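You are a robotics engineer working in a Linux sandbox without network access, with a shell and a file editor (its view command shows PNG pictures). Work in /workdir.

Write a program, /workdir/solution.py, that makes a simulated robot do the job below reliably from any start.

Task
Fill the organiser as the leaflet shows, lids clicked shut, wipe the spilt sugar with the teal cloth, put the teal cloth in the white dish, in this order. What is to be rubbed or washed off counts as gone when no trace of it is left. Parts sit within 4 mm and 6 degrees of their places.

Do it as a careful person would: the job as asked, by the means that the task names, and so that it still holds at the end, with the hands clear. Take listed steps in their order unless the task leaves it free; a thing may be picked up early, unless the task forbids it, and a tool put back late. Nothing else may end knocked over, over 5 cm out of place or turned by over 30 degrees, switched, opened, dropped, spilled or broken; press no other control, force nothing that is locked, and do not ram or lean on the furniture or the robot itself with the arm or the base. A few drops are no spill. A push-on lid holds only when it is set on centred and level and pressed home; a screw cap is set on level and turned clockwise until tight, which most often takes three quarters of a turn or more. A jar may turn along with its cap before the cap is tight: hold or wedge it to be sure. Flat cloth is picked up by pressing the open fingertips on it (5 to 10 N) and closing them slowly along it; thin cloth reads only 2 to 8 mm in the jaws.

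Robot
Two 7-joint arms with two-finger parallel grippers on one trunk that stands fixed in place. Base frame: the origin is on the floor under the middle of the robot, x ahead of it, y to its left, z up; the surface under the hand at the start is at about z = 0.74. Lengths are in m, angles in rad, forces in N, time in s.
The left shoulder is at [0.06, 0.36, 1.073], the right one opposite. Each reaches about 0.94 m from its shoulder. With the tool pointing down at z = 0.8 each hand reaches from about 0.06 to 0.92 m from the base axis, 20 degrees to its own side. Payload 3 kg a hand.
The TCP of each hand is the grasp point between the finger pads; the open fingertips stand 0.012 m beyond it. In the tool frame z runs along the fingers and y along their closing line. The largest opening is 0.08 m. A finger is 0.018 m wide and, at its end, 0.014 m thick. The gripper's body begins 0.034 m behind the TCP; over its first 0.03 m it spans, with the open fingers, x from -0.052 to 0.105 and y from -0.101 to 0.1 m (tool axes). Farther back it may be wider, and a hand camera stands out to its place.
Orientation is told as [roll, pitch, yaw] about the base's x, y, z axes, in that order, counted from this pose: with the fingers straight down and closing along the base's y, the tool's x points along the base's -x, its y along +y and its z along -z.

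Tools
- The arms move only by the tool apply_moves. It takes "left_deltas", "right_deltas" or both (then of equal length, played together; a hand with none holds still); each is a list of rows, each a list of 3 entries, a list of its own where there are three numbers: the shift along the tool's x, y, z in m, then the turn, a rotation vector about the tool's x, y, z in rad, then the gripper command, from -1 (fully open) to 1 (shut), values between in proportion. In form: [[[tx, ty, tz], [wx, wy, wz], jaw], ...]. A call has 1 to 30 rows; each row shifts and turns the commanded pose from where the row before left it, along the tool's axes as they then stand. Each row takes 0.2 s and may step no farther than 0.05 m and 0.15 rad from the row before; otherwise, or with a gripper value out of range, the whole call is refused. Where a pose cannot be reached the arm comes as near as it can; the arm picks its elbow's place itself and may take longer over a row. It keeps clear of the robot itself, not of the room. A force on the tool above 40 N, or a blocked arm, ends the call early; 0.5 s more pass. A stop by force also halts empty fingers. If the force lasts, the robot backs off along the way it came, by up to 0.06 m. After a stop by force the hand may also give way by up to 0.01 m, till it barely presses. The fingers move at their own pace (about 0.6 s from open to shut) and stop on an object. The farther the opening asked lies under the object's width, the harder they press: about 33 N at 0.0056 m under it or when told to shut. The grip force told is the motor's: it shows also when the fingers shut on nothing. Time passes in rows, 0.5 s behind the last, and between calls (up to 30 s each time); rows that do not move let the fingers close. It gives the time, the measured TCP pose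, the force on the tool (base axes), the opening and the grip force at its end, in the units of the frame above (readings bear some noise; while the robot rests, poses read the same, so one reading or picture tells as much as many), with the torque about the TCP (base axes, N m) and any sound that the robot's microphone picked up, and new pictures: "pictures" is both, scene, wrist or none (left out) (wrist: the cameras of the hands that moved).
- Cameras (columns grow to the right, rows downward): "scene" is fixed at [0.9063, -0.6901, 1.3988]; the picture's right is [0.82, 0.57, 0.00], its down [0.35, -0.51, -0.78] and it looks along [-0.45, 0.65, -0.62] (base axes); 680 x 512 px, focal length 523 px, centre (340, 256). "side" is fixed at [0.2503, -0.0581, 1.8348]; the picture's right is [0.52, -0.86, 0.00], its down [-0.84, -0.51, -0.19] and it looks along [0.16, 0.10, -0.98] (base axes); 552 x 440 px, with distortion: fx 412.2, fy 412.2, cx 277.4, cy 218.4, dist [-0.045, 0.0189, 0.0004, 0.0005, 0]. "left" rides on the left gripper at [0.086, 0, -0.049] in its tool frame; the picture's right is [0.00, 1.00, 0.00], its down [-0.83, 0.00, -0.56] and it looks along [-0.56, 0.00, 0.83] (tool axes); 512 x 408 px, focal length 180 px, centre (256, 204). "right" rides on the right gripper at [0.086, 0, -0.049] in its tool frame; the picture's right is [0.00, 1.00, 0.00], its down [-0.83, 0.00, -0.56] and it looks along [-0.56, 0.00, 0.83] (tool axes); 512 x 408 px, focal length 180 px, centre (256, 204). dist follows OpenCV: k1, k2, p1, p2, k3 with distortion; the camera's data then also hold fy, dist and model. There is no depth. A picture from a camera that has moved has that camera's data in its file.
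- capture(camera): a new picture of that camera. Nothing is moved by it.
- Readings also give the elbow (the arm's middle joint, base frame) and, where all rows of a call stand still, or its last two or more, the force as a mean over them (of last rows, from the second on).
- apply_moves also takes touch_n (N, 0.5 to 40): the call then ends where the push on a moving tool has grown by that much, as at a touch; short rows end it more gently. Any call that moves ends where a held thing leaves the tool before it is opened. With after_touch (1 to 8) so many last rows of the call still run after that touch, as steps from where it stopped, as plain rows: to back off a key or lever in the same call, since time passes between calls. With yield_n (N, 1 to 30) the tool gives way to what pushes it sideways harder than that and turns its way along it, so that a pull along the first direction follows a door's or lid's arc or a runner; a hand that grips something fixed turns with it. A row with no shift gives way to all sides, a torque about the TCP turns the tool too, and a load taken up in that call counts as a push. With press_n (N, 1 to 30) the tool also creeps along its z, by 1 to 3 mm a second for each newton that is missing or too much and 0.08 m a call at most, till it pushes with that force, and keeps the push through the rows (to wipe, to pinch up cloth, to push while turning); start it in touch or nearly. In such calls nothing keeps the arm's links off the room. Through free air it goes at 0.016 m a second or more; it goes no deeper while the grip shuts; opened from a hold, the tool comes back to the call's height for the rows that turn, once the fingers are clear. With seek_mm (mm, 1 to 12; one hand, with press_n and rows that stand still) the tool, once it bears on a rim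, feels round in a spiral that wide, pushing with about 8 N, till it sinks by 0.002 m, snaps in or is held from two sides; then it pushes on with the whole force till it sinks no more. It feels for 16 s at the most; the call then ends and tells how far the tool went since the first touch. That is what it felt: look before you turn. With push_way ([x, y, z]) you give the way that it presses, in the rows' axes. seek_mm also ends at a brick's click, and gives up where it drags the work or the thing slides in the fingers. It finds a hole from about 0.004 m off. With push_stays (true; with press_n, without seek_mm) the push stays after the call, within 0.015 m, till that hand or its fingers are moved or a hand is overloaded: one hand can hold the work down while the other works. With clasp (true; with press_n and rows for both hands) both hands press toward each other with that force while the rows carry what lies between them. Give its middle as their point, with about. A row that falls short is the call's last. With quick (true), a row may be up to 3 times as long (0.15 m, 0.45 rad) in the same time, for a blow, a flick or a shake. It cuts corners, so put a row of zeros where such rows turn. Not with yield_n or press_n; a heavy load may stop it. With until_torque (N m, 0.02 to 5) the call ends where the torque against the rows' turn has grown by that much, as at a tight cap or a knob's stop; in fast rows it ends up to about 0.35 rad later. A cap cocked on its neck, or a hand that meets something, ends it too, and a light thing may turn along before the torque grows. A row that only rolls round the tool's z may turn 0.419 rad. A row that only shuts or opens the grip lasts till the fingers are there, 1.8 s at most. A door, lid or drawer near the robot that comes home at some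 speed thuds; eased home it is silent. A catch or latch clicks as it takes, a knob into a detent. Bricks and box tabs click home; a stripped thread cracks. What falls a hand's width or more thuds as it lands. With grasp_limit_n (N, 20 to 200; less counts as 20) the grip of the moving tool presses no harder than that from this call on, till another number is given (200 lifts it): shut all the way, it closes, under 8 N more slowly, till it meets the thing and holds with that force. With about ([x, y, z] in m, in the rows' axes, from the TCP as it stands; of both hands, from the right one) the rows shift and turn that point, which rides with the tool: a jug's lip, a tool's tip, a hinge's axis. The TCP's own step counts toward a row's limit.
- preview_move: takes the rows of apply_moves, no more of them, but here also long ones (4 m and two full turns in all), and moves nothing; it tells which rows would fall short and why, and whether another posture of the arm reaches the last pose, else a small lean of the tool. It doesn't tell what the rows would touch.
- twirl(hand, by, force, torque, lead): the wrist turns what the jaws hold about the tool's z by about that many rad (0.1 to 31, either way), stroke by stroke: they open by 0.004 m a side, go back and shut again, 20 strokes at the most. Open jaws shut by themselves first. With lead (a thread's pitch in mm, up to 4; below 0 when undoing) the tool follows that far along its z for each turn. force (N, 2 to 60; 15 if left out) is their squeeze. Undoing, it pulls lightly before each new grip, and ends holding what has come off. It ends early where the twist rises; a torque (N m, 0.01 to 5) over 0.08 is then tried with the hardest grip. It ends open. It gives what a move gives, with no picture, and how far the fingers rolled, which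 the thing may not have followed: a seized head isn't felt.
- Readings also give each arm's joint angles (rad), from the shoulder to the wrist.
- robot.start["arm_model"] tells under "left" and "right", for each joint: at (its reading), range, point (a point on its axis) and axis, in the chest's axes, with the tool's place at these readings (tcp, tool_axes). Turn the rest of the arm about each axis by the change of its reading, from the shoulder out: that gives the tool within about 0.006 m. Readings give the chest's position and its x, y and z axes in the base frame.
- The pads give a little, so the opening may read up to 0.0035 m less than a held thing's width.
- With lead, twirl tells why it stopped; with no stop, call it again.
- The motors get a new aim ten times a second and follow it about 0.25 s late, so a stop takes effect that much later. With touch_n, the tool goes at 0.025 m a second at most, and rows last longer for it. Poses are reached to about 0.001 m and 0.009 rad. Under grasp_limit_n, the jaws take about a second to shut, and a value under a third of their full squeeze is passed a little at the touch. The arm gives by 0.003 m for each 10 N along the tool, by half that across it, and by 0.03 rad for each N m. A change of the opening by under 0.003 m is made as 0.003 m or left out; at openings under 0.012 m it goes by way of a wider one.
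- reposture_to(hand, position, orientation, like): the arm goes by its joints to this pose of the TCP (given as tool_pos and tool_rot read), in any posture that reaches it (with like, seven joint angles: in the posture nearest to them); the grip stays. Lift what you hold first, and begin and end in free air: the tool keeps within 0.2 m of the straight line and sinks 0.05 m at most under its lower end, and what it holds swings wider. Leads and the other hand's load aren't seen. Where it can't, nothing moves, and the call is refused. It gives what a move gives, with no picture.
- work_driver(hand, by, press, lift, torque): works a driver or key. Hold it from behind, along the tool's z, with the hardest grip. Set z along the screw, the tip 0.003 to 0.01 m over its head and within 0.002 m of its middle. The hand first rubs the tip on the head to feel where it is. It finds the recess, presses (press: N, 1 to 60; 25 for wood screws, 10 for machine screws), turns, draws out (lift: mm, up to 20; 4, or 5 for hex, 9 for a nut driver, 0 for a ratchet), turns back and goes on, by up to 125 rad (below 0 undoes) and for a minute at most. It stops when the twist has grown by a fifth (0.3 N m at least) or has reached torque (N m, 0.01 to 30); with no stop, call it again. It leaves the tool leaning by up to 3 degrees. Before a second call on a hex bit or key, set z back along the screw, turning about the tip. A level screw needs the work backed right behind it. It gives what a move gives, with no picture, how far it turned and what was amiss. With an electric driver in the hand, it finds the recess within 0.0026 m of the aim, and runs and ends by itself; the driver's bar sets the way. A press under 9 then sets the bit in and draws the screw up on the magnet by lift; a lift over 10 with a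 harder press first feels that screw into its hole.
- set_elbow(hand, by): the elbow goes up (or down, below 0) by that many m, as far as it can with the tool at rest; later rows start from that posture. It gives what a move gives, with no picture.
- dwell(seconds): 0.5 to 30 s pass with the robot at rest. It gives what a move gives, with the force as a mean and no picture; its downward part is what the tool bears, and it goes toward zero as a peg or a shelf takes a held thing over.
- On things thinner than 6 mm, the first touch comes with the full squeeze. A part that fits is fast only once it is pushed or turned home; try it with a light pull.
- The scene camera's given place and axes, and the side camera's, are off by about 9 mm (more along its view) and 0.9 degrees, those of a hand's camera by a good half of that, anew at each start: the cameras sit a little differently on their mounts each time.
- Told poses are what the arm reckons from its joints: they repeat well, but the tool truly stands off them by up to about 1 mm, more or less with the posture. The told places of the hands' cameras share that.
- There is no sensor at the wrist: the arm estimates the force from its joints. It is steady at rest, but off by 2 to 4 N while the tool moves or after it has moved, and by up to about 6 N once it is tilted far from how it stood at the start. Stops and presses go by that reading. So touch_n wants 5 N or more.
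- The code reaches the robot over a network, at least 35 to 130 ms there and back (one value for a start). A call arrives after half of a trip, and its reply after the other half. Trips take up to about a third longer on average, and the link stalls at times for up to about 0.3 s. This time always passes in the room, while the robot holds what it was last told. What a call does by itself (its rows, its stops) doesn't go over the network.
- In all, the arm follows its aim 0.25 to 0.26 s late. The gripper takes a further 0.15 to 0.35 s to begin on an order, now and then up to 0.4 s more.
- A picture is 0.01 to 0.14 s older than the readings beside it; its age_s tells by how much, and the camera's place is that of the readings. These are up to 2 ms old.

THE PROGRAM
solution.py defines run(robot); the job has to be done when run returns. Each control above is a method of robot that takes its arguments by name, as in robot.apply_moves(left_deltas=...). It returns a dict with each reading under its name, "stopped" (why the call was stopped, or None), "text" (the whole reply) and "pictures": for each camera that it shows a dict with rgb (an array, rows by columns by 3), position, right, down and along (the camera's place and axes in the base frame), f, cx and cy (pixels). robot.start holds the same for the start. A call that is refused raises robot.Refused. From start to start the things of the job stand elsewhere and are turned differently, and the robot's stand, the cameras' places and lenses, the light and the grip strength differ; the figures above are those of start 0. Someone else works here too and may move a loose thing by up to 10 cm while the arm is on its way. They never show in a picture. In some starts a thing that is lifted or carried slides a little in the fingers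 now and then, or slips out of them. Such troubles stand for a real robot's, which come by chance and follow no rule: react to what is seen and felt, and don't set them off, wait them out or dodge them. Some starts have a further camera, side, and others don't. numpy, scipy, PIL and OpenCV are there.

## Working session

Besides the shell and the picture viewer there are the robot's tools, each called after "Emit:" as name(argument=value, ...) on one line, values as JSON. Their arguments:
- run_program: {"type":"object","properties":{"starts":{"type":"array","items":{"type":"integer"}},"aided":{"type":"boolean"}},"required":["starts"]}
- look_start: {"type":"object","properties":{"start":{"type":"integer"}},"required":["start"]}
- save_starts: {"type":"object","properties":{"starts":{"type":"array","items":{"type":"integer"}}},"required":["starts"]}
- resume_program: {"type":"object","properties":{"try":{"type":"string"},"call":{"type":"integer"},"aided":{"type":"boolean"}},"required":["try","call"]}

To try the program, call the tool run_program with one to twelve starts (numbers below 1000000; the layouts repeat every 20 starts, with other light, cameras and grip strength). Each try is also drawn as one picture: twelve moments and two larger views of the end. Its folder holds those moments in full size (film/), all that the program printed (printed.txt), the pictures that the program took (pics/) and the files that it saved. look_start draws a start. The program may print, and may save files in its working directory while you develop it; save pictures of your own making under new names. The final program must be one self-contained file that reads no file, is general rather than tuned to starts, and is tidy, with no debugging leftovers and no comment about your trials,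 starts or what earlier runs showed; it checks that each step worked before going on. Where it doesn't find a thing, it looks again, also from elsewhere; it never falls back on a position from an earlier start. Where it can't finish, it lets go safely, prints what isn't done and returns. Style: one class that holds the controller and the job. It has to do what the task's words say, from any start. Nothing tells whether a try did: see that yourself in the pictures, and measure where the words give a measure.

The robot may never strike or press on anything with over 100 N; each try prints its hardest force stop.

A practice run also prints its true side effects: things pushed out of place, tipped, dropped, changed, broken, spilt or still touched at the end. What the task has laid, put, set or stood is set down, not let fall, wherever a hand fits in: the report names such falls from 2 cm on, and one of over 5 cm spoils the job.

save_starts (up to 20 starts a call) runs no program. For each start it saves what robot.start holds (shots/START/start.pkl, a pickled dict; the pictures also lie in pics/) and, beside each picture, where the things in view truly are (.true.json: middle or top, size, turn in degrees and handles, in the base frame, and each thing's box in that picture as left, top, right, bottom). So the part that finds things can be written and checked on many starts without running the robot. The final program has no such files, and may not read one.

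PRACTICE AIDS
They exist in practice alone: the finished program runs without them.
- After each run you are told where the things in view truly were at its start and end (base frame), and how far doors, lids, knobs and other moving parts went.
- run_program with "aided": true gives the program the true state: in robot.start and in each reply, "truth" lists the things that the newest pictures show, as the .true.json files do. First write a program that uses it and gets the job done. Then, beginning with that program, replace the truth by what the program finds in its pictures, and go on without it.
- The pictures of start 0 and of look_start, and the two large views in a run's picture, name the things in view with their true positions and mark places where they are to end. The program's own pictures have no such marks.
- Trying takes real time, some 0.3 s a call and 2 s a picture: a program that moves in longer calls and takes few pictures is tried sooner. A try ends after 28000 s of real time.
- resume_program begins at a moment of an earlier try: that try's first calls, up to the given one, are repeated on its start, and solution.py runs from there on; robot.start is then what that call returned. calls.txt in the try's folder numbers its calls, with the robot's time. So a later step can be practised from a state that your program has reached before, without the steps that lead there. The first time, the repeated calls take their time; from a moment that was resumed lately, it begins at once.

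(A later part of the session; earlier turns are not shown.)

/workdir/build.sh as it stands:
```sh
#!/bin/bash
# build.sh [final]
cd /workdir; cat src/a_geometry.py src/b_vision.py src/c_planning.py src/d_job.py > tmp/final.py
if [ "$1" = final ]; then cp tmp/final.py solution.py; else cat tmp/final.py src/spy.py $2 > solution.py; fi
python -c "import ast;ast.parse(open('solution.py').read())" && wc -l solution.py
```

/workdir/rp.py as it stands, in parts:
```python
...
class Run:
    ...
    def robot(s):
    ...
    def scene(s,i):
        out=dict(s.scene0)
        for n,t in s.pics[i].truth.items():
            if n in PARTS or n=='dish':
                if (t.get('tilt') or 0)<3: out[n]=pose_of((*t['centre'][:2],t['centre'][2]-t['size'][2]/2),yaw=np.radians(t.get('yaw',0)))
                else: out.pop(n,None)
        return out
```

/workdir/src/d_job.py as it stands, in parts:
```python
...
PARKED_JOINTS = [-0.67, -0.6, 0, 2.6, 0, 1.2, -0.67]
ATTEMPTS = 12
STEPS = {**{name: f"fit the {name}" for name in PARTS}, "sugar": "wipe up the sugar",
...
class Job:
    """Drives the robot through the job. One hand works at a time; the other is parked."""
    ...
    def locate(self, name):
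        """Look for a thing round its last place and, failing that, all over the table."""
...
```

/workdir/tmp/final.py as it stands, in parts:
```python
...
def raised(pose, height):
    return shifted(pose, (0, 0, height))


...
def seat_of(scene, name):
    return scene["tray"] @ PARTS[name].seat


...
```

View /workdir/tmp/a.png

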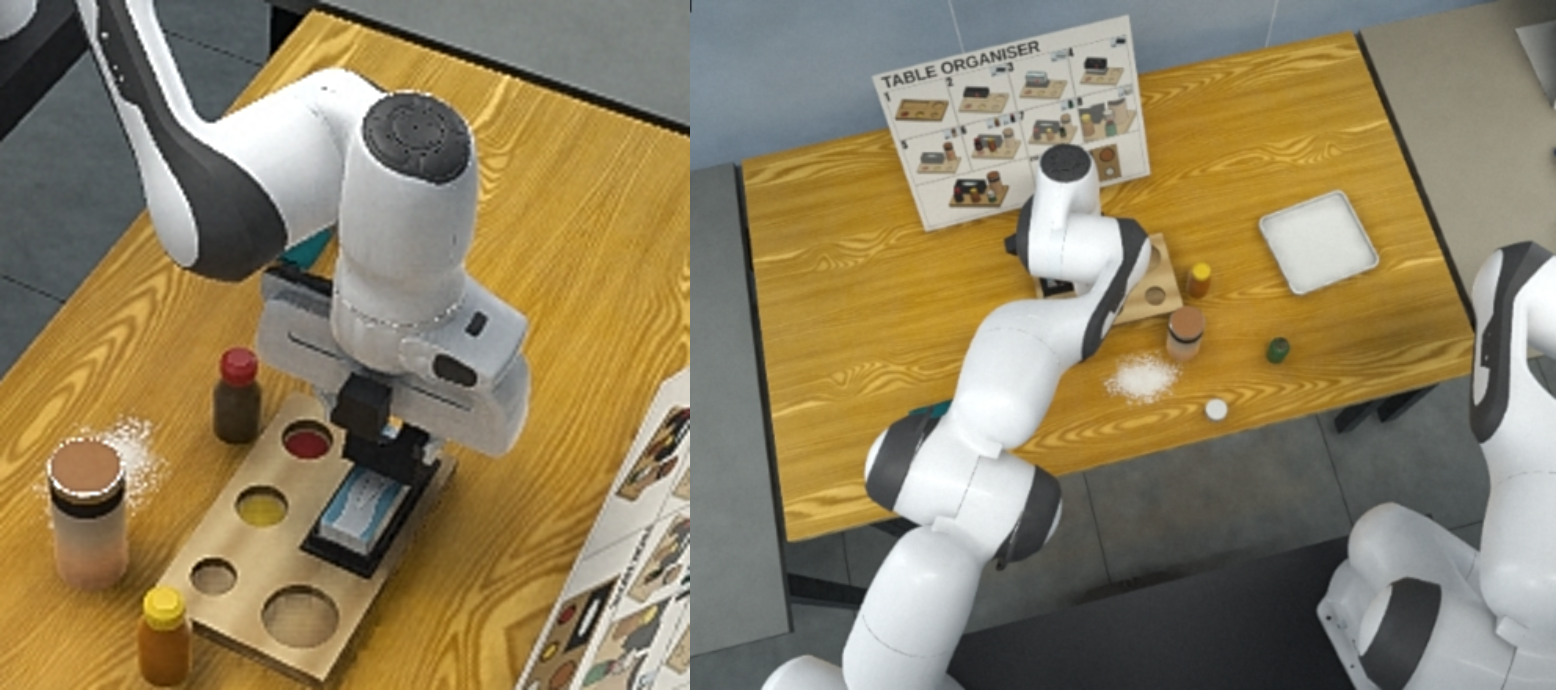

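```bash
cd /workdir; sed -n 60,391p src/a_geometry.py
```

```text
def transform(pose, points):
    return points @ pose[:3, :3].T + pose[:3, 3]


def heading(pose):
    return np.arctan2(pose[1, 0], pose[0, 0])


def wrapped(angle, period=2 * np.pi):
    return (angle + period / 2) % period - period / 2


def unit(vectors):
    return vectors / (np.linalg.norm(vectors, axis=-1, keepdims=True) + 1e-12)


# --------------------------------------------------------------------------- shapes

def circle(radius, z, centre=(0, 0), count=36):
    angles = np.arange(count) * 2 * np.pi / count
    return np.column_stack([centre[0] + radius * np.cos(angles),
                            centre[1] + radius * np.sin(angles), np.full(count, z)])


def rectangle(length, width, z, centre=(0, 0)):
    corners = np.array([(1, 1), (-1, 1), (-1, -1), (1, -1)]) * (length / 2, width / 2)
    return np.column_stack([corners + centre, np.full(4, z)])


def along_loop(corners, spacing):
    """Evenly spaced points on a closed polygon, and the polygon's direction at each."""
    sides = np.roll(corners, -1, axis=0) - corners
    lengths = np.linalg.norm(sides, axis=1)
    ends = np.cumsum(lengths)
    count = max(4, round(ends[-1] / spacing))
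    marks = (np.arange(count) + 0.5) * ends[-1] / count
    side = np.searchsorted(ends, marks)
    share = 1 - (ends[side] - marks) / lengths[side]
    return corners[side] + share[:, None] * sides[side], unit(sides[side])


def edge_samples(points, directions, face, other_face):
    """Rows of a point on an edge, the edge's direction and its two faces' normals."""
    return np.stack(np.broadcast_arrays(points, directions, face, other_face), axis=1)


def rim(corners, facing=1):
    """Edge samples round the mouth of a hollow that opens up (1) or down (-1)."""
    points, directions = along_loop(corners, 0.004)
    return edge_samples(points, directions, (0, 0, facing), np.cross((0, 0, 1), directions))


def solid(*loops, colour=None, spacing=0.004):
    """Convex solid round some corner loops, with samples of its edges and shuffled surface."""
    corners = np.vstack(loops)
    hull = ConvexHull(corners)
    faces = hull.equations[:, :3]
    points, normals, edges = [], [], []
    for index, (triangle, face) in enumerate(zip(corners[hull.simplices], faces)):
        a, b, c = triangle
        steps = int(np.ceil(max(np.linalg.norm([b - a, c - a, c - b], axis=1)) / spacing * 2))
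        u, v = np.triu_indices(steps + 1)
        points.append(a + np.outer(u / steps, b - a) + np.outer(1 - v / steps, c - a))
        normals.append(np.tile(face, (len(u), 1)))
        for start, end, neighbour in zip((b, c, a), (c, a, b), hull.neighbors[index]):
            if neighbour > index and face @ faces[neighbour] < 0.9999:
                count = max(1, round(np.linalg.norm(end - start) / spacing))
                marks = start + np.outer((np.arange(count) + 0.5) / count, end - start)
                edges.append(edge_samples(marks, unit(end - start), face, faces[neighbour]))
    points, normals = np.vstack(points), np.vstack(normals)
    kept = np.unique(np.round(points / spacing).astype(int), axis=0, return_index=True)[1]
    kept = np.random.default_rng(0).permutation(kept)
    return SimpleNamespace(corners=corners, planes=np.unique(hull.equations.round(7), axis=0),
                           points=points[kept], normals=normals[kept], edges=np.vstack(edges),
                           colour=colour)


def block(length, width, bottom, top, colour=None, centre=(0, 0)):
    return solid(rectangle(length, width, bottom, centre),
                 rectangle(length, width, top, centre), colour=colour)


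def lathed(*profile, colour=None):
    return solid(*(circle(radius, z) for radius, z in profile), colour=colour)


def cloud(*solids):
    """Points on the faces and edges of some solids."""
    sharp = [piece.edges[(piece.edges[:, 2] * piece.edges[:, 3]).sum(axis=1) < 0.9, 0]
             for piece in solids]
    return np.vstack([piece.points for piece in solids] + sharp)


def shape(*solids, rims=(), hollow=None, turn=0.0, contrast=0.6):
    """A thing made of solids; it looks the same after a turn by `turn` (0: any turn).

    hollow: the outline of its open top or underside, and a loop that shows through it.
    contrast: how plainly its edges and colours show in a good picture.
    """
    points = cloud(*solids)
    centre = (points.min(axis=0) + points.max(axis=0)) / 2
    if hollow:
        mouth, inside = hollow
        facing = np.sign(mouth[0, 2] - inside[0, 2])
        hollow = SimpleNamespace(mouth=mouth, inside=rim(inside, facing), facing=facing)
    return SimpleNamespace(
        solids=solids, rims=rims, hollow=hollow, turn=turn, points=points, centre=centre,
        radius=np.linalg.norm(points - centre, axis=1).max(), height=points[:, 2].max(),
        contrast=contrast)


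def cruet(body, cap):
    return shape(lathed((0.019, 0), (0.020, 0.003), (0.020, 0.0465), (0.0108, 0.0685), colour=body),
                 lathed((0.0147, 0.0685), (0.0147, 0.082), (0.010, 0.086), colour=cap),
                 contrast=0.38)


TABLE = 0.74
TRAY_TOP = 0.018
POCKET_FLOOR = 0.006
POCKETS = (rectangle(0.061, 0.133, TRAY_TOP, (0.034, 0.043)),
           circle(0.029, TRAY_TOP, (0.034, -0.078)), circle(0.021, TRAY_TOP, (-0.040, 0.078)),
           circle(0.021, TRAY_TOP, (-0.040, 0.0)), circle(0.018, TRAY_TOP, (-0.040, -0.078)))
SHAPES = {
    "tray": shape(block(0.148, 0.240, 0, TRAY_TOP, "birch"),
                  block(0.022, 0.022, 0.005, 0.008, "red", (-0.040, 0.078)),
                  block(0.022, 0.022, 0.005, 0.008, "yellow", (-0.040, 0.0)),
                  turn=2 * np.pi, rims=[rim(pocket) for pocket in POCKETS]),
    "leaflet": shape(solid(rectangle(0.193, 0.42, 0.004), rectangle(0.002, 0.42, 0.265, (0.055, 0)),
                           colour="white", spacing=0.006), turn=2 * np.pi),
    "dish": shape(solid(*(circle(0.016, z, corner[:2], 16) for z in (0, 0.016)
                          for corner in rectangle(0.138, 0.128, 0)), colour="white"), turn=np.pi),
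    "cloth": shape(block(0.11, 0.11, 0, 0.014, "teal"), turn=np.pi),
    "gathered cloth": shape(block(0.13, 0.08, -0.02, 0.04, "teal"), turn=np.pi),
    "holder": shape(block(0.131, 0.059, 0, 0.016, "black"),
                    block(0.123, 0.051, 0.016, 0.0295, "black"), turn=np.pi,
                    rims=(rim(rectangle(0.117, 0.045, 0.0295)),),
                    hollow=(rectangle(0.117, 0.045, 0.0295), rectangle(0.117, 0.045, 0.003))),
    "pack": shape(block(0.1115, 0.0405, 0, 0.045, "tissue"), turn=np.pi),
    "squeezed pack": shape(block(0.1115, 0.0375, 0, 0.045, "tissue"), turn=np.pi),
    "cover": shape(block(0.131, 0.0584, 0, 0.0436, "black"), turn=np.pi,
                   rims=(rim(circle(0.012, 0.0436) * (3.23, 1, 1)),),
                   hollow=(rectangle(0.125, 0.053, 0), circle(0.012, 0.042) * (3.23, 1, 1))),
    "flask": shape(lathed((0.0265, 0), (0.028, 0.004), (0.028, 0.0945), colour="peach"),
                   lathed((0.028, 0.0945), (0.028, 0.112), colour="black"),
                   lathed((0.028, 0.112), (0.028, 0.120), colour="peach"), contrast=0.46),
    "soy": cruet("dark", "red"),
    "vinegar": cruet("amber", "yellow"),
    "pot": shape(lathed((0.0148, 0), (0.0168, 0.0015), (0.0168, 0.0445), colour="green"),
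                 lathed((0.0143, 0.0445), (0.0143, 0.0535), colour="green"),
                 lathed((0.0125, 0.0535), (0.011, 0.061)), contrast=0.38),
    "cap": shape(lathed((0.0175, 0), (0.0175, 0.022), (0.015, 0.024), colour="white"),
                 hollow=(circle(0.0147, 0), circle(0.0147, 0.021))),
}
TOP_MARKS = {  # a top's middle and border, and the least ratio of their shares of red light
    "pack": (circle(0.004, 0.045) * (10, 1, 1),
             along_loop(rectangle(0.1, 0.033, 0.045), 0.008)[0], 1.15),
    "cap": (circle(0.007, 0.024), circle(0.016, 0.024), 0.85),
}

LEAN_STEP = np.pi / 20
FROM_ABOVE = LEAN_STEP * np.arange(-6, 7)
FROM_ASIDE = LEAN_STEP * np.array([-12, -10, -8, 8, 10, 12])
FROM_BELOW = LEAN_STEP * np.array([-16, -15, -14, 14, 15, 16])
HALF_WAY = LEAN_STEP * np.array([-6, -5, -4, 4, 5, 6])


def grip(depth, width, x=0.0, y=0.0, yaw=0.0, roll=0.0, leans=FROM_ABOVE, cost=0.0):
    """Where a part, turned by the roll, may be taken, the fingertips down to the height `depth`."""
    return SimpleNamespace(depth=depth, width=width, x=x, y=y, yaw=yaw, roll=roll, leans=leans,
                           cost=cost)


def box_grips(name, end, depth, width, depth_from_below):
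    """A box is taken across its middle or near an end; at a corner if it lies on its side."""
    length, breadth, height = 2 * SHAPES[name].points.max(axis=0) * (1, 1, 0.5)
    grips = [grip(depth, width)]
    for sign in (-1, 1):
        grips += [grip(depth, width, sign * end, cost=1.5),
                  grip(depth_from_below, breadth, sign * end, leans=FROM_BELOW)]
        grips += [grip(breadth / 2 - 0.019, height, sign * (length / 2 - 0.0065), -height / 2, yaw,
                       np.pi / 2, HALF_WAY) for yaw in (0, np.pi)]
    return grips


def part(seat, grips, sink=TRAY_TOP - POCKET_FLOOR, base="tray", squeeze=40, press=None):
    """A part's seat in the tray's frame, its grips, and how far it sinks into or over its base.

    For a lid, press is the opening of the fingers with which their tips press it home.
    """
    return SimpleNamespace(seat=pose_of(seat, yaw=np.pi / 2), grips=grips, sink=sink, base=base,
                           squeeze=squeeze, press=press)


WALL_GRIPS = [grip(0.0195, 0.003, x, y, yaw, leans=FROM_ABOVE[3:-3], cost=2.5) for x, y, yaw in (
    (0, 0.024, 0), (0, -0.024, 0), (0.060, 0, np.pi / 2), (-0.060, 0, np.pi / 2))]
CRUET_GRIPS = [grip(0.067, 0.029), grip(0.027, 0.040, leans=FROM_ASIDE)]
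PARTS = {  # in the leaflet's order
    "holder": part((0.034, 0.043, POCKET_FLOOR),
                   box_grips("holder", 0.048, 0.0195, 0.051, 0.020) + WALL_GRIPS),
    "pack": part((0.034, 0.043, POCKET_FLOOR + 0.003),
                 box_grips("pack", 0.040, 0.031, 0.041, 0.022),
                 sink=0.027, base="holder", squeeze=20),
    "cover": part((0.034, 0.043, POCKET_FLOOR + 0.016),
                  box_grips("cover", 0.048, 0.018, 0.059, 0.026),
                  sink=0.033, base="holder", press=0.028),
    "flask": part((0.034, -0.078, POCKET_FLOOR),
                  [grip(0.0955, 0.056), grip(0.058, 0.056, leans=FROM_ASIDE)]),
    "soy": part((-0.040, 0.078, POCKET_FLOOR), CRUET_GRIPS),
    "vinegar": part((-0.040, 0.0, POCKET_FLOOR), CRUET_GRIPS),
    "pot": part((-0.040, -0.078, POCKET_FLOOR),
                [grip(0.029, 0.034), grip(0.024, 0.034, leans=FROM_ASIDE)]),
    "cap": part((-0.040, -0.078, POCKET_FLOOR + 0.0445),
                [grip(0.0058, 0.035), grip(0.012, 0.035, leans=FROM_ASIDE),
                 grip(0.018, 0.035, leans=FROM_BELOW)],
                sink=0.017, base="pot", press=0.0),
}
CLOTH_GRIPS = [grip(0.003, 0.056, leans=[lean], cost=3 * abs(lean)) for lean in FROM_ABOVE[3:-3]]

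# ------------------------------------------------------------------------ the robot

HANDS = {"left": 1, "right": -1}
SHOULDERS = {hand: np.array([0.06, 0.36 * side, 1.073]) for hand, side in HANDS.items()}
UPPER_ARM = 0.327
FOREARM = 0.393
FULL_OPENING = 0.08
FINGERTIP = 0.012
PAD_MIDDLE = 0.0035
CAMERA_TILT = 0.597
CAMERA_MOUNT = pose_of((0.086, 0, -0.0492), pitch=-CAMERA_TILT) @ pose_of(yaw=np.pi / 2)
PALM = solid(rectangle(0.044, 0.202, -0.034), rectangle(0.060, 0.204, -0.105), spacing=0.007)
HAND_POINTS = cloud(
    PALM,
    block(0.024, 0.032, -0.080, -0.044, centre=(-0.040, 0)),
    solid(rectangle(0.002, 0.03, -0.046, (0.094, 0)), rectangle(0.036, 0.03, -0.063, (0.091, 0)),
          rectangle(0.07, 0.014, -0.085, (0.062, 0))),
    solid(rectangle(0.09, 0.18, -0.105), rectangle(0.09, 0.18, -0.150), spacing=0.015))
FINGER = (block(0.018, 0.014, -0.005, FINGERTIP, centre=(0, 0.007)),
          solid(rectangle(0.018, 0.006, -0.005, (0, 0.011)),
                rectangle(0.021, 0.014, -0.022, (0, 0.020)),
                rectangle(0.021, 0.014, -0.036, (0, 0.020))))
FINGER_POINTS = cloud(*FINGER)
WRIST_POINTS = np.vstack([circle(0.07 * np.cos(angle), -0.07 * np.sin(angle), count=12)
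                          for angle in (0, 0.5, 1, 1.4)])


def finger_poses(opening):
    """The two fingers' poses in the tool's frame."""
    return pose_of((0, opening / 2, 0)), pose_of((0, -opening / 2, 0), yaw=np.pi)


def tip_depth(lean):
    """How far the fingertips of a leaning hand stand out beyond its TCP, downward."""
    return FINGERTIP * np.cos(lean) + 0.009 * abs(np.sin(lean)) * np.sign(np.cos(lean).round(3))


def hand_points(opening):
    """Points on the hand and its fingers, in the tool's frame."""
    return np.vstack([HAND_POINTS, *(transform(finger, FINGER_POINTS)
                                     for finger in finger_poses(opening))])


def wrist_centre(hand, pose):
    """About where the arm's wrist is when its tool stands at the pose."""
    along = pose[:3, 2]
    top = pose[:3, 3] - 0.207 * along
    inward = SHOULDERS[hand] - top
    return top + 0.088 * unit(inward - (inward @ along) * along)


def forearm_axis(hand, wrist, offset=0.0):
    """The direction from the wrist to an elbow that is kept high, raised by an angle."""
    inward = SHOULDERS[hand] - wrist
    reach = np.linalg.norm(inward)
    cosine = (reach ** 2 + FOREARM ** 2 - UPPER_ARM ** 2) / (2 * reach * FOREARM)
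    pitch = np.arcsin(inward[2] / reach) + np.arccos(min(1, cosine)) + offset
    return np.append(np.cos(pitch) * unit(inward[:2]), np.sin(pitch))


def forearm_points(hand, pose):
    """Points on the wrist and the lower forearm."""
    wrist = wrist_centre(hand, pose)
    centres = wrist + np.outer((0, 0.07, 0.14), forearm_axis(hand, wrist))
    return (centres[:, None] + WRIST_POINTS).reshape(-1, 3)


def wrist_turn(hand, pose):
    """The tool's yaw, and how far it lies from the middle of the last joint's range."""
    offset = pose[:3, 3] - SHOULDERS[hand]
    middle = np.arctan2(offset[1], offset[0]) - HANDS[hand] * np.pi / 4
    turn = wrapped(heading(pose @ FINGERS_DOWN) - middle)
    return middle + turn, turn


def wrist_bend(hand, pose):
    """About how far the wrist is bent at a pose; it flips over as that passes through 0."""
    return -pose[:3, 2] @ forearm_axis(hand, wrist_centre(hand, pose), 0.21 + np.pi / 2)


def strain(hand, pose):
    """Cost of the arm's posture at a pose: 0 when easy, infinite when out of reach."""
    wrist = wrist_centre(hand, pose)
    reach, gap = (np.linalg.norm(wrist - SHOULDERS[hand] * (1, side, 1)) for side in (1, -1))
    turn = abs(wrist_turn(hand, pose)[1])
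    if reach > 0.712 or reach < 0.22 or gap < 0.25 or turn > 2.75:
        return np.inf
    across = -HANDS[hand] * pose[1, 3]
    return (max(0, reach - 0.67) * 30 + max(0, 0.29 - reach) * 20 + max(0, turn - 2.2) * 2
            + max(0, 0.35 - wrist_bend(hand, pose)) * 4 + max(0, across - 0.2) * 25 + 0.05 * turn)


def waypoints(hand, start, end, pace, turn_pace=0.14):
    """Poses from start to end on a straight line, turning the way the wrist can."""
    def coordinates(pose):
        roll, tilt, _ = Rotation.from_matrix((pose @ FINGERS_DOWN)[:3, :3]).as_euler("xyz")
        return np.array([*pose[:3, 3], wrist_turn(hand, pose)[0], tilt, roll])

    first, change = coordinates(start), coordinates(end) - coordinates(start)
    if abs(wrapped(change[3])) < 0.3:
        change[3] = wrapped(change[3])
    count = int(np.ceil(max(np.linalg.norm(change[:3]) / pace,
                            np.linalg.norm(change[3:]) / turn_pace, 1e-6)))
    return [tool_pose(step[:3], *step[3:])
            for step in first + np.outer(np.arange(1, count + 1) / count, change)]


def deltas(poses, jaw):
    """The rows of a move that leads through the poses."""
    steps = [inverse(before) @ after for before, after in zip(poses, poses[1:])]
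    return [[step[:3, 3].tolist(), Rotation.from_matrix(step[:3, :3]).as_rotvec().tolist(), jaw]
            for step in steps]
```

```bash
cd /workdir; cp -r src tmp/src_v1; sed -i 's/^ATTEMPTS = 12/ATTEMPTS = 12/' src/d_job.py; echo "ATTEMPTS = 3" > tmp/few.py; ./build.sh dev tmp/few.py; cat rp.py; sed -n 330,474p src/b_vision.py
```

```text
2083 solution.py
import os,sys,glob,pickle,time
exec(''.join(open(f'src/{f}.py').read() for f in('a_geometry','b_vision','c_planning','d_job')))
from dev import save,grid
from data import NAMES
np.set_printoptions(suppress=True,precision=2,linewidth=200)
def vec(P): return np.r_[P[:3,3]*1000,np.degrees(Rotation.from_matrix(P[:3,:3]).as_rotvec())]
def draw(v,scene,names=None,k=2,crop=None):
    im=cv2.resize(np.clip(v.image*(0.6+0.4*v.clear[...,None])*1.2,0,255).astype(np.uint8),None,fx=k,fy=k,interpolation=cv2.INTER_CUBIC)
    for n in (scene if names is None else names):
        e,ch=visible_edges(v,n,scene)
        for p,c in zip(project(v,transform(scene[n],e[:,0])),ch): cv2.circle(im,tuple(np.round(((p+0.5)*k-0.5)*16).astype(int)),8,(0,255,0) if c>=0 else (255,0,255),-1,cv2.LINE_AA,4)
    if crop:
        p=project(v,transform(scene[crop[0]],SHAPES[crop[0]].centre)); im=cv2.getRectSubPix(im,(crop[1],crop[2]),tuple(float(x) for x in np.clip(p*k,0,(512*k,408*k))))
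    return im
class Run:
    def __init__(s,name):
        s.dir=glob.glob(f'runs/{name}')[0]; s.calls=[]; s.pics=[]; truth={}; last=None
        with open(s.dir+'/rec.pkl','rb') as f:
            while True:
                try: c=pickle.load(f)
                except EOFError: break
                s.calls.append(c)
                truth={**truth,**{NAMES[t['name']]:t for t in c[2].get('truth') or [] if 'centre' in t and t['name'] in NAMES}}
                if 'left_tool_pos' in c[2]: last=c[2]
                if c[0]=='capture': s.pics.append(SimpleNamespace(hand=c[1]['camera'],pic=c[2]['pictures'][c[1]['camera']],truth=truth,reading=last,call=len(s.calls)-1))
        cache=s.dir+'/survey2.pkl'
        if not os.path.exists(cache):
            j=Job(s.robot()); j.survey(); pickle.dump((j.mounts,j.scene,j.table,j.table_colours),open(cache,'wb'))
        s.corr,s.scene0,s.table,s.colours=pickle.load(open(cache,'rb'))
    def picture(s,p): return {**p,'rgb':cv2.imdecode(p['rgb'],1)}
    def robot(s):
        it=iter(s.calls[1:]); run=s
        class R:
            Refused=KeyError; start=s.calls[0][2]
            def __getattr__(r,name):
                def call(**k):
                    while True:
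                        n,_,d=next(it)
                        if n==name: return {**d,'pictures':{c:run.picture(p) for c,p in d['pictures'].items()}}
                return call
        return R()
    def rgb(s,i): return s.picture(s.pics[i].pic)['rgb']
    def view(s,i):
        p=s.pics[i]; pic=s.picture(p.pic); c=np.array(s.colours[p.hand]); t=table_colour(pic['rgb'])
        return make_view(p.hand,pic,np.median(c/c[:,1:2],0)*(t if t is not None else c[-1])[1],None,p.reading[p.hand+'_grip_width'],s.corr[p.hand])
    def scene(s,i):
        out=dict(s.scene0)
        for n,t in s.pics[i].truth.items():
            if n in PARTS or n=='dish':
                if (t.get('tilt') or 0)<3: out[n]=pose_of((*t['centre'][:2],t['centre'][2]-t['size'][2]/2),yaw=np.radians(t.get('yaw',0)))
                else: out.pop(n,None)
        return out

def edge_rates(match, frame):
    """How the edges move in the picture as the thing shifts and turns in a frame."""
    gradient = match.gradient @ frame[:3, :3]
    return np.hstack([gradient, np.cross(transform(inverse(frame), match.points), gradient)])


def robust_step(rates, shifts, strengths, slack, taken, scale):
    """The step that best explains the edges' shifts, held back by the slack of each unknown."""
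    rates, step = rates * slack, np.zeros(len(slack))
    taken = taken / np.where(slack > 0, slack, 1)
    for widening in (3, 1.5, 1, 1):
        misses = (shifts - rates @ step) / (scale * widening)
        weighted = rates.T * (strengths ** 2 / (1 + misses ** 2) ** 2)
        step = np.linalg.solve(weighted @ rates + np.eye(len(slack)), weighted @ shifts - taken)
    return step * slack


def edge_hits(views, name, scene):
    """For each sample of a thing's edges in each view, how plainly it shows in place."""
    return np.concatenate([np.zeros(10), *(
        match.strength * np.exp(-match.shift ** 2 / 2)
        for view in views if (match := match_edges(view, name, scene, 2)))])


def colouring(views, name, scene):
    """The share of a thing's surface that has its colour in the views."""
    pose, hits = scene[name], [np.zeros(5)]
    for view, piece in itertools.product(views, SHAPES[name].solids):
        points, normals = transform(pose, piece.points[:600]), piece.normals[:600] @ pose[:3, :3].T
        points = points[(normals * unit(view.pose[:3, 3] - points)).sum(axis=1) > 0.25]
        if piece.colour and len(points):
            odds = sample(view.odds, project(view, points)[None])[0, :, CHANNEL[piece.colour]]
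            hits.append(odds[in_sight(view, points, scene, own=name)] / 255)
    return np.concatenate(hits).mean()


def fit_scene(views, scene, slacks, reaches, camera_slack=FIXED, axes=np.eye(4)):
    """Move some things of a scene till their edges lie on those in the views.

    slacks: for each such thing, how far it may be off along and about the axes. With a
    camera_slack the camera moves on its mount as well. Returns the scene and that move.
    """
    scene, camera = dict(scene), np.eye(4)
    views = [SimpleNamespace(**vars(view)) for view in views]
    slack = np.concatenate([camera_slack, *slacks.values()], dtype=float)
    taken = np.zeros(len(slack))
    for reach in reaches:
        frames = [shifted(axes, transform(scene[name], SHAPES[name].centre) - axes[:3, 3])
                  for name in slacks]
        rates, matches = [], []
        for view, (index, name) in itertools.product(views, enumerate(slacks)):
            if match := match_edges(view, name, scene, reach):
                rows = np.zeros((len(match.shift), len(slacks) + 1, 6))
                rows[:, 0] = -edge_rates(match, view.pose)
                rows[:, 1 + index] = edge_rates(match, frames[index])
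                rates.append(rows.reshape(len(rows), -1))
                matches.append(match)
        if not matches:
            break
        step = robust_step(np.vstack(rates), np.concatenate([match.shift for match in matches]),
                           np.concatenate([match.strength for match in matches]),
                           slack, taken, reach / 3)
        taken += step
        camera_motion, *motions = map(small_motion, step.reshape(-1, 6))
        camera = camera @ camera_motion
        for view in views:
            view.pose = view.pose @ camera_motion
        for name, frame, motion in zip(slacks, frames, motions):
            scene[name] = frame @ motion @ inverse(frame) @ scene[name]
    return scene, camera


# ------------------------------------------------------------------ finding things

UPRIGHT = ((0, 0),)
TOPPLED = ((np.pi / 2, 0), (0, np.pi / 2), (np.pi, 0))
LOOSE = (0.008, 0.008, 0.008, 0.2, 0.2, 0.2)
FAINT, CONVINCING, SURE = 0.2, 0.35, 0.52


def rests(name, step, turns=UPRIGHT):
    """The ways a thing can rest on a floor at height 0, given as rolls and pitches."""
    poses = []
    for roll, pitch in turns:
        period = (SHAPES[name].turn or step) if np.sin(roll + pitch) ** 2 < 0.5 else 2 * np.pi
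        for yaw in np.arange(0, period - 0.01, step):
            pose = pose_of(roll=roll, pitch=pitch, yaw=yaw)
            middle = transform(pose, SHAPES[name].centre)
            lowest = transform(pose, SHAPES[name].points)[:, 2].min()
            poses.append(shifted(pose, (-middle[0], -middle[1], -lowest)))
    return poses


def lies_flat(pose):
    return max(np.abs(pose[2, :3]).max(), 1 - abs(pose[2, 2])) > 0.9995


def resting_slack(name, pose, shift):
    """How far a thing may be off from a pose while it keeps resting as it does there."""
    if not lies_flat(pose):
        return np.array(LOOSE) * shift / LOOSE[0]
    spun = SHAPES[name].turn or abs(pose[2, 2]) < 0.5
    return shift, shift, 0, 0, 0, 20 * shift * bool(spun)


def evidence(views, name, scene):
    """How well the views bear out a thing's pose: about 1 where it plainly shows there."""
    hits = edge_hits(views, name, scene)
    return hits.mean() * colouring(views, name, scene) / SHAPES[name].contrast


def refit(views, name, scene, slack, reaches=(4, 3, 2, 2), axes=np.eye(4)):
    """The evidence for a thing's fitted pose, and that pose."""
    scene = fit_scene(views, scene, {name: slack}, reaches, axes=axes)[0]
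    return evidence(views, name, scene), scene[name]


def open_ground(volume, views, scene, table, height):
    """Which of a volume's places lie over the table and show at this height in two views."""
    places = volume.grid.reshape(-1, 3) + (0, 0, height)
    seen = sum(np.concatenate([in_sight(view, part, scene) for part in np.array_split(places, 4)])
               .astype(int) for view in views)
    return (seen.reshape(volume.grid.shape[:2]) >= 2) & (inset(table, volume.grid) > 0.005)


def volume_for(views, name, area, height):
    return colour_volume(views, sorted({probe[1] for probe in colour_probes(name)}), area, height)


def find_standing(views, name, scene, table, area):
    """Evidence and pose for each place in an area where a thing may be standing on the table."""
    volume = volume_for(views, name, area, 0.01 + SHAPES[name].height * (name != "leaflet"))
    if name in ("tray", "leaflet"):
        facing = [pose_of(yaw=yaw) for yaw in np.arange(-0.7, 0.71, 0.035)]
        poses = likely_poses(volume, name, facing, inset(table, volume.grid) > 0.06, 4)
        reaches = (8, 6, 4, 3, 2)
    else:
        allowed = open_ground(volume, views, scene, table, 0.005)
        poses = likely_poses(volume, name, rests(name, np.pi / 18), allowed, 8)
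        reaches = (4, 3, 2, 2)
    return [refit(views, name, {**scene, name: pose}, resting_slack(name, pose, 0.01), reaches)
            for pose in poses]
```

Emit:
resume_program(try="038_start111", call=97, aided=true)

```text
start 111: the program ran to its end; ended at 490 s after 111 calls; force stops 0; side effects: none; picture: runs/040_start111/film.png
truly, at the start (base frame, m): tissue holder middle [0.731, 0.144, 0.755], turned 47.0 degrees; tissue pack middle [0.462, 0.071, 0.763], turned 108.0 degrees; peach flask middle [0.536, -0.178, 0.8], turned -124.0 degrees; soy sauce cruet middle [0.568, -0.001, 0.783], turned 53.0 degrees; vinegar cruet middle [0.632, -0.231, 0.783], turned -63.0 degrees; toothpick pot middle [0.482, -0.328, 0.77], turned 79.0 degrees; tissue cover middle [0.681, 0.339, 0.762], turned -69.0 degrees; toothpick cap middle [0.41, -0.2, 0.752], turned -45.0 degrees; teal cloth middle [0.478, 0.241, 0.745], its own corners [[0.424, 0.293, 0.741], [0.422, 0.287, 0.744], [0.421, 0.285, 0.746], [0.429, 0.291, 0.749]], 28% lying open; spilt sugar middle [0.495, -0.1, 0.74], turned 90.0 degrees; white dish top [0.663, -0.462, 0.743], turned 98.0 degrees; white dish middle [0.663, -0.462, 0.748], turned -82.0 degrees
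truly, at the end (base frame, m): tissue holder middle [0.705, -0.031, 0.761], turned 90.0 degrees; tissue pack middle [0.706, -0.032, 0.773], turned 90.0 degrees; peach flask middle [0.536, -0.178, 0.8], turned -124.0 degrees; soy sauce cruet middle [0.568, -0.001, 0.783], turned 53.0 degrees; vinegar cruet middle [0.632, -0.231, 0.783], turned -63.0 degrees; toothpick pot middle [0.482, -0.328, 0.77], turned 79.0 degrees; tissue cover middle [0.808, -0.021, 0.785], turned 170.0 degrees; toothpick cap middle [0.41, -0.2, 0.752], turned -45.0 degrees; teal cloth middle [0.478, 0.241, 0.745], its own corners [[0.424, 0.293, 0.741], [0.422, 0.287, 0.744], [0.421, 0.285, 0.746], [0.429, 0.291, 0.749]], 28% lying open; spilt sugar middle [0.495, -0.1, 0.74], turned 90.0 degrees; white dish top [0.663, -0.462, 0.743], turned 98.0 degrees
Stopped: the cover was not found.
Not done: fit the holder.
Not done: fit the pack.
Not done: fit the cover.
Not done: fit the flask.
Not done: fit the soy.
Not done: fit the vinegar.
Not done: fit the pot.
Not done: fit the cap.
Not done: wipe up the sugar.
Not done: put the cloth in the dish.
```

```bash
cd /workdir; grep -v "^ *#" runs/040_start111/log.txt | cut -c1-170 | head -70
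```

```text
> survey
  found leaflet 0.51 next 0.30 [951.8 9.9 874.5]
 < recognise leaflet True err[-8.2 2.9 1.5][-0.4] cpu 0.4
  found tray 0.42 next 0.11 [665.1 -70.9 749.0]
 < recognise tray True err[-4.9 4.1][-0.9] cpu 0.8
 > calibrate left list8
 < calibrate  True [-2.6 0.1 3.4][-0.5 -0.5 -0.2]err[-0.7 -0.5][-0.1] cpu 1.4
 > calibrate right list8
 < calibrate  True [-2.6 1.8 -4.1][-0.3 0.2 -0.3]err[-1.0 -0.3][-0.0] cpu 1.4
  found leaflet 0.90 next 0.25 [958.0 6.2 874.5]
 < recognise leaflet True err[-2.0 -0.8 1.5][-0.1] cpu 0.4
  found dish 0.99 next 0.33 [661.4 -461.2 748.0]
 < recognise dish True err[-1.6 0.8 0.0][-0.4] cpu 0.5
 < recognise cloth True err[1.7 -3.1 2.0] cpu 0.0
  found cover 0.30 next 0.23 [813.0 -27.1 761.8]
 < recognise cover FAIL  cpu 0.6
  found holder 0.39 next 0.36 [813.9 -21.4 754.8]
 < recognise holder True err[108.9 9.6 -6.2][81.7] cpu 0.9
  found pack 0.14 next 0.09 [746.0 -73.4 762.5]
 < recognise pack FAIL  cpu 0.6
  found flask 1.01 next 0.16 [535.0 -177.7 800.0]
 < recognise flask True err[-1.0 0.3 0.0] cpu 0.9
  found soy 1.16 next 0.19 [567.4 -1.6 783.0]
 < recognise soy True err[-0.6 -0.6 0.0] cpu 0.8
  found vinegar 1.30 next 0.19 [631.1 -230.7 783.0]
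 < recognise vinegar True err[-0.9 0.3 0.0] cpu 0.9
  found pot 0.94 next 0.34 [480.9 -327.7 770.5]
 < recognise pot True err[-1.1 0.3 0.5] cpu 0.8
  found cap 0.89 next 0.31 [408.3 -200.5 752.0]
 < recognise cap True err[-1.7 -0.5 0.0] cpu 0.6
 > locate cover
   found cover 0.19 next 0.00 [702.1 -34.0 764.9]
  < recognise cover FAIL  cpu 14.6
   found cover 0.17 next 0.00 [702.8 -33.0 764.5]
  < recognise cover FAIL  cpu 14.7
   found cover 0.21 next 0.00 [700.5 -33.9 783.8]
  < recognise cover True err[-107.5 -12.9 -1.2][-80.0] tilt 0/106 cpu 13.2
  > look_closely cover 0.2
    found cover 0.15 next 0.00 [701.3 -33.1 783.8]
   < recognise cover FAIL err[-107.5 -12.9 -1.2][-80.0] tilt 0/106 cpu 7.0
  < look_closely  FAIL  cpu 7.9
> let_go
< let_go  None  cpu 0.0
END ['cap', 'cloth', 'cover', 'flask', 'holder', 'pack', 'pot', 'soy', 'sugar', 'vinegar'] cpu 70 rss 341
```

```bash
cd /workdir; cat > tmp/res.py <<'E'
# resume helper: holder and pack seated, cover dropped near its seat
ATTEMPTS = 3
SEARCH_ORDER = tuple(n for n in SEARCH_ORDER if n not in ('cover','holder','pack'))
_survey = Job.survey
def survey(self):
    _survey(self)
    for n in ('holder','pack'): self.scene[n] = seat_of(self.scene, n)
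    self.scene['cover'] = raised(seat_of(self.scene,'cover'),0); self.locate('cover')
Job.survey = survey
_bring=Job.bring_on
def bring_on(self,name):
    pickle.dump((self.scene,self.table),open('scene_%d.pkl'%self.robot.n,'wb')); return _bring(self,name)
Job.bring_on=bring_on
E
./build.sh dev tmp/res.py
```

```text
2095 solution.py
```

Emit:
resume_program(try="038_start111", call=97, aided=true)

```text
start 111: the program ran to its end; ended at 557 s after 131 calls; force stops 0; side effects: none; picture: runs/041_start111/film.png
truly, at the start (base frame, m): tissue holder middle [0.731, 0.144, 0.755], turned 47.0 degrees; tissue pack middle [0.462, 0.071, 0.763], turned 108.0 degrees; peach flask middle [0.536, -0.178, 0.8], turned -124.0 degrees; soy sauce cruet middle [0.568, -0.001, 0.783], turned 53.0 degrees; vinegar cruet middle [0.632, -0.231, 0.783], turned -63.0 degrees; toothpick pot middle [0.482, -0.328, 0.77], turned 79.0 degrees; tissue cover middle [0.681, 0.339, 0.762], turned -69.0 degrees; toothpick cap middle [0.41, -0.2, 0.752], turned -45.0 degrees; teal cloth middle [0.478, 0.241, 0.745], its own corners [[0.424, 0.293, 0.741], [0.422, 0.287, 0.744], [0.421, 0.285, 0.746], [0.429, 0.291, 0.749]], 28% lying open; spilt sugar middle [0.495, -0.1, 0.74], turned 90.0 degrees; white dish top [0.663, -0.462, 0.743], turned 98.0 degrees; white dish middle [0.663, -0.462, 0.748], turned -82.0 degrees
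truly, at the end (base frame, m): tissue holder middle [0.705, -0.031, 0.761], turned 90.0 degrees; tissue pack middle [0.706, -0.032, 0.773], turned 90.0 degrees; peach flask middle [0.536, -0.178, 0.8], turned -124.0 degrees; soy sauce cruet middle [0.568, -0.001, 0.783], turned 53.0 degrees; vinegar cruet middle [0.632, -0.231, 0.783], turned -63.0 degrees; toothpick pot middle [0.482, -0.328, 0.77], turned 79.0 degrees; tissue cover middle [0.815, -0.037, 0.771], turned 160.0 degrees; toothpick cap middle [0.41, -0.2, 0.752], turned -45.0 degrees; teal cloth middle [0.478, 0.241, 0.745], its own corners [[0.424, 0.293, 0.741], [0.422, 0.287, 0.744], [0.421, 0.285, 0.746], [0.429, 0.291, 0.749]], 28% lying open; spilt sugar middle [0.495, -0.1, 0.74], turned 90.0 degrees; white dish top [0.663, -0.462, 0.743], turned 98.0 degrees
Stopped: the cover would not go into its place.
Not done: fit the cover.
Not done: fit the flask.
Not done: fit the soy.
Not done: fit the vinegar.
Not done: fit the pot.
Not done: fit the cap.
Not done: wipe up the sugar.
Not done: put the cloth in the dish.
```

```bash
cd /workdir; ls runs/041_start111; sed -n '/locate cover/,$p' runs/041_start111/log.txt | grep -v " pic " | cut -c1-200 | head -90
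```

```text
calls.txt
film
film.png
log.txt
pics
printed.txt
rec.pkl
scene_68.pkl
scene_85.pkl
scene_98.pkl
solution.py
> locate cover
 > look_closely cover 0.52
  #47  right=29 t 301.0 [339.7 -580.5 1100.0] [0.1 0.3 0.3] F [-1.1 -1.9 -1.6] w 0.08 q3 2.24  
  #48 reposture_to hand=right position=3 orientation=3 like=7 t 305.8 [340.4 -579.7 1099.9] [0.1 0.1 -0.2] F [0.3 1.4 -2.1] w 0.08 q3 -0.02  
  #49  right=30 t 312.4 [644.1 43.5 1009.6] [0.1 2.7 -53.1] F [-1.2 -0.5 -0.6] w 0.08 q3 0.71  
  #50  right=3 t 313.6 [643.9 44.0 1006.3] [0.2 2.7 -53.0] F [0.1 -0.1 -2.0] w 0.08 q3 0.74  
  #52  right=13 t 317.0 [637.6 -84.5 993.3] [0.1 31.9 -1.4] F [-1.2 -1.4 -1.1] w 0.08 q3 0.87  
  #54  right=12 t 320.2 [636.3 -96.3 1007.1] [-0.2 2.6 44.2] F [1.2 1.2 -0.7] w 0.08 q3 1.13  
  #56  right=13 t 323.7 [730.1 -122.6 1006.7] [0.2 3.0 107.1] F [-0.8 -1.8 -1.9] w 0.08 q3 1.13  
   found cover 1.01 next 0.00 [807.0 -21.2 784.1]
  < recognise cover True err[-1.0 -0.2 -0.9][-0.1] tilt 105/106 cpu 7.2
  #58  right=30 t 337.7 [339.5 -579.2 1099.7] [-0.1 -0.2 0.1] F [-0.5 1.2 -0.6] w 0.08 q3 2.24  
  #59 reposture_to hand=right position=3 orientation=3 like=7 t 343.8 [340.4 -579.6 1099.8] [-0.1 0.1 -0.3] F [-0.2 -1.3 -3.4] w 0.08 q3 -0.02  
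  #60  right=30 t 350.6 [678.1 25.0 1012.0] [0.1 2.9 -55.4] F [-0.1 -0.2 -2.8] w 0.08 q3 0.66  
  #61  right=3 t 351.9 [677.9 24.3 1009.1] [0.2 2.9 -55.5] F [0.4 0.3 -1.0] w 0.08 q3 0.66  
  #63  right=13 t 355.4 [621.5 -123.1 992.9] [0.1 31.6 -4.4] F [-2.5 -0.6 0.5] w 0.08 q3 0.90  
  #65  right=12 t 358.6 [737.1 -82.6 1007.6] [0.0 2.9 41.7] F [-1.9 1.8 0.0] w 0.08 q3 0.94  
  #67  right=13 t 362.0 [757.6 -144.1 1006.2] [-0.1 3.0 104.8] F [0.1 2.6 -1.6] w 0.08 q3 1.06  
   found cover 0.99 next 0.00 [806.9 -21.0 784.3]
  < recognise cover True err[-1.1 0.0 -0.7][-0.0] tilt 105/106 cpu 13.8
 < look_closely  True  cpu 23.1
< locate  None  cpu 23.1
> bring_on cover
 < choose [] None  cpu 0.0
 < choose [] None  cpu 0.0
 < choose [] None  cpu 0.0
 < choose [] None  cpu 0.0
 > drag cover
   #69  right=30 t 383.5 [339.7 -579.0 1102.4] [-0.1 0.1 0.1] F [0.5 1.0 -1.1] w 0.08 q3 2.25  
   #70 reposture_to hand=right position=3 orientation=3 like=7 t 388.8 [339.8 -580.2 1100.2] [0.2 -0.2 0.2] F [-0.2 1.4 -2.4] w 0.08 q3 -0.02  
  < choose list13 plan(('cover', 'drag', 12) DRAG c9.4 60/-27>60/-27 [806.9 -81.0 832.8])  cpu 0.1
  #73  right=30 t 396.5 [763.6 -77.3 899.1] [0.1 -24.1 53.7] F [0.1 2.2 -3.0] w 0.0 q3 0.41  
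  #74  right=6 t 398.3 [808.8 -23.7 868.5] [0.0 -26.6 59.9] F [-1.2 1.4 -2.2] w 0.0 q3 0.42  
  #75  touch_n=7 right=19 t 403.0 [807.6 -20.8 828.0] [-0.2 -27.0 60.0] F [-0.8 1.1 -0.9] w 0.0 q3 0.41 STOP 
  MOVED cover [0.809, -0.02, 0.782] [0.815, -0.036, 0.771] 159
  MOVED leaflet [0.963, 0.007, 0.873] [0.977, 0.008, 0.873] 0
  #76  press_n=5 right=14 t 406.3 [811.5 -72.3 809.3] [0.0 -27.1 60.0] F [0.1 1.7 -1.1] w 0.0 q3 0.44  
  #77  right=6 t 408.1 [811.3 -72.7 908.8] [0.0 -27.1 60.0] F [-0.4 1.8 -1.4] w 0.0 q3 0.47  
 < drag  None  cpu 0.3
 > let_go
 < let_go  None  cpu 0.0
 > locate cover
  > look_closely cover 0.52
   #78  right=20 t 412.8 [681.4 23.3 1007.2] [-0.1 2.6 -55.8] F [0.8 0.3 -2.0] w 0.0 q3 -0.09  
   #80  right=13 t 416.2 [621.2 -122.7 991.9] [0.5 31.8 -4.1] F [-2.3 2.1 -2.3] w 0.0 q3 0.07  
   #82  right=12 t 419.3 [737.6 -82.7 1007.1] [-0.4 2.8 41.6] F [-0.2 0.1 -1.6] w 0.0 q3 0.14  
   #84  right=13 t 422.8 [756.4 -144.2 1006.5] [0.1 2.9 104.7] F [-0.2 0.8 -2.9] w 0.0 q3 0.29  
    found cover 1.02 next 0.00 [814.1 -37.1 769.6]
   < recognise cover True err[-0.9 -1.1 -1.4][0.1] tilt 160/159 cpu 7.9
  < look_closely  True  cpu 8.8
 < locate  None  cpu 8.8
< bring_on  None RESULT err[-111.9 3.8 12.8][-70.0] tilt 0/159 cpu 9.6
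> bring_on cover
 < choose [] None  cpu 0.0
 < choose [] None  cpu 0.0
 < choose [] None  cpu 0.0
 < choose [] None  cpu 0.0
 > drag cover
  < choose list19 plan(('cover', 'drag', 5) DRAG c9.1 0/-27>0/-27 [791.2 18.3 810.0])  cpu 0.0
  #88  right=20 t 436.3 [814.8 -36.4 850.4] [0.2 -27.0 -0.1] F [-0.7 1.0 -1.0] w 0.0 q3 -0.23  
  #89  touch_n=7 right=20 t 441.2 [814.2 -37.5 799.7] [0.2 -27.1 -0.1] F [0.0 0.2 2.6] w 0.0 q3 -0.22  
  #90  right=6 t 442.9 [814.4 -37.3 898.7] [0.1 -26.9 0.0] F [1.4 0.0 -2.6] w 0.0 q3 -0.23  
 < drag  None  cpu 0.1
 > let_go
 < let_go  None  cpu 0.0
 > locate cover
  > look_closely cover 0.52
   #91  right=14 t 446.5 [690.4 9.5 1007.1] [-0.1 2.9 -56.9] F [1.4 0.1 -2.0] w 0.0 q3 -0.28  
   #93  right=13 t 449.9 [625.2 -134.9 992.8] [0.1 31.5 -5.5] F [-0.9 -0.3 -0.3] w 0.0 q3 -0.12  
   #95  right=12 t 453.2 [742.7 -97.1 1007.5] [-0.4 2.7 40.1] F [-0.6 0.6 -2.7] w 0.0 q3 -0.07  
   #97  right=13 t 456.6 [762.6 -160.0 1005.6] [0.3 2.4 103.5] F [-1.0 1.5 -2.2] w 0.0 q3 0.09  
    found cover 1.00 next 0.00 [814.7 -36.3 769.9]
   < recognise cover True err[-0.3 0.7 -1.1][-0.3] tilt 156/160 cpu 8.1
  < look_closely  True  cpu 9.0
 < locate  None  cpu 9.0
< bring_on  None RESULT err[-111.9 4.8 12.8][-70.0] tilt 0/160 cpu 9.5
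> bring_on cover
 < choose [] None  cpu 0.0
 < choose [] None  cpu 0.0
 < choose [] None  cpu 0.0
 > drag cover
  < choose list31 plan(('cover', 'drag', 11) DRAG c9.4 60/-27>60/-27 [791.7 -91.8 812.1])  cpu 0.0
  #101  right=15 t 469.1 [815.0 -36.2 852.4] [-0.3 -26.9 60.2] F [-0.4 3.2 -2.1] w 0.0 q3 0.18  
  #102  touch_n=7 right=20 t 473.9 [814.7 -36.5 800.1] [0.2 -27.1 60.0] F [0.5 1.8 -0.4] w 0.0 q3 0.17  
  #103  right=6 t 475.7 [814.4 -35.8 900.5] [0.2 -27.1 59.9] F [0.1 1.4 -4.0] w 0.0 q3 0.15  
 < drag  None  cpu 0.1
 > let_go
 < let_go  None  cpu 0.0
 > locate cover
  #104  right=24 t 481.1 [467.6 -299.4 1063.3] [-0.4 31.4 -0.1] F [1.3 2.9 -0.9] w 0.0 q3 -0.25  
```

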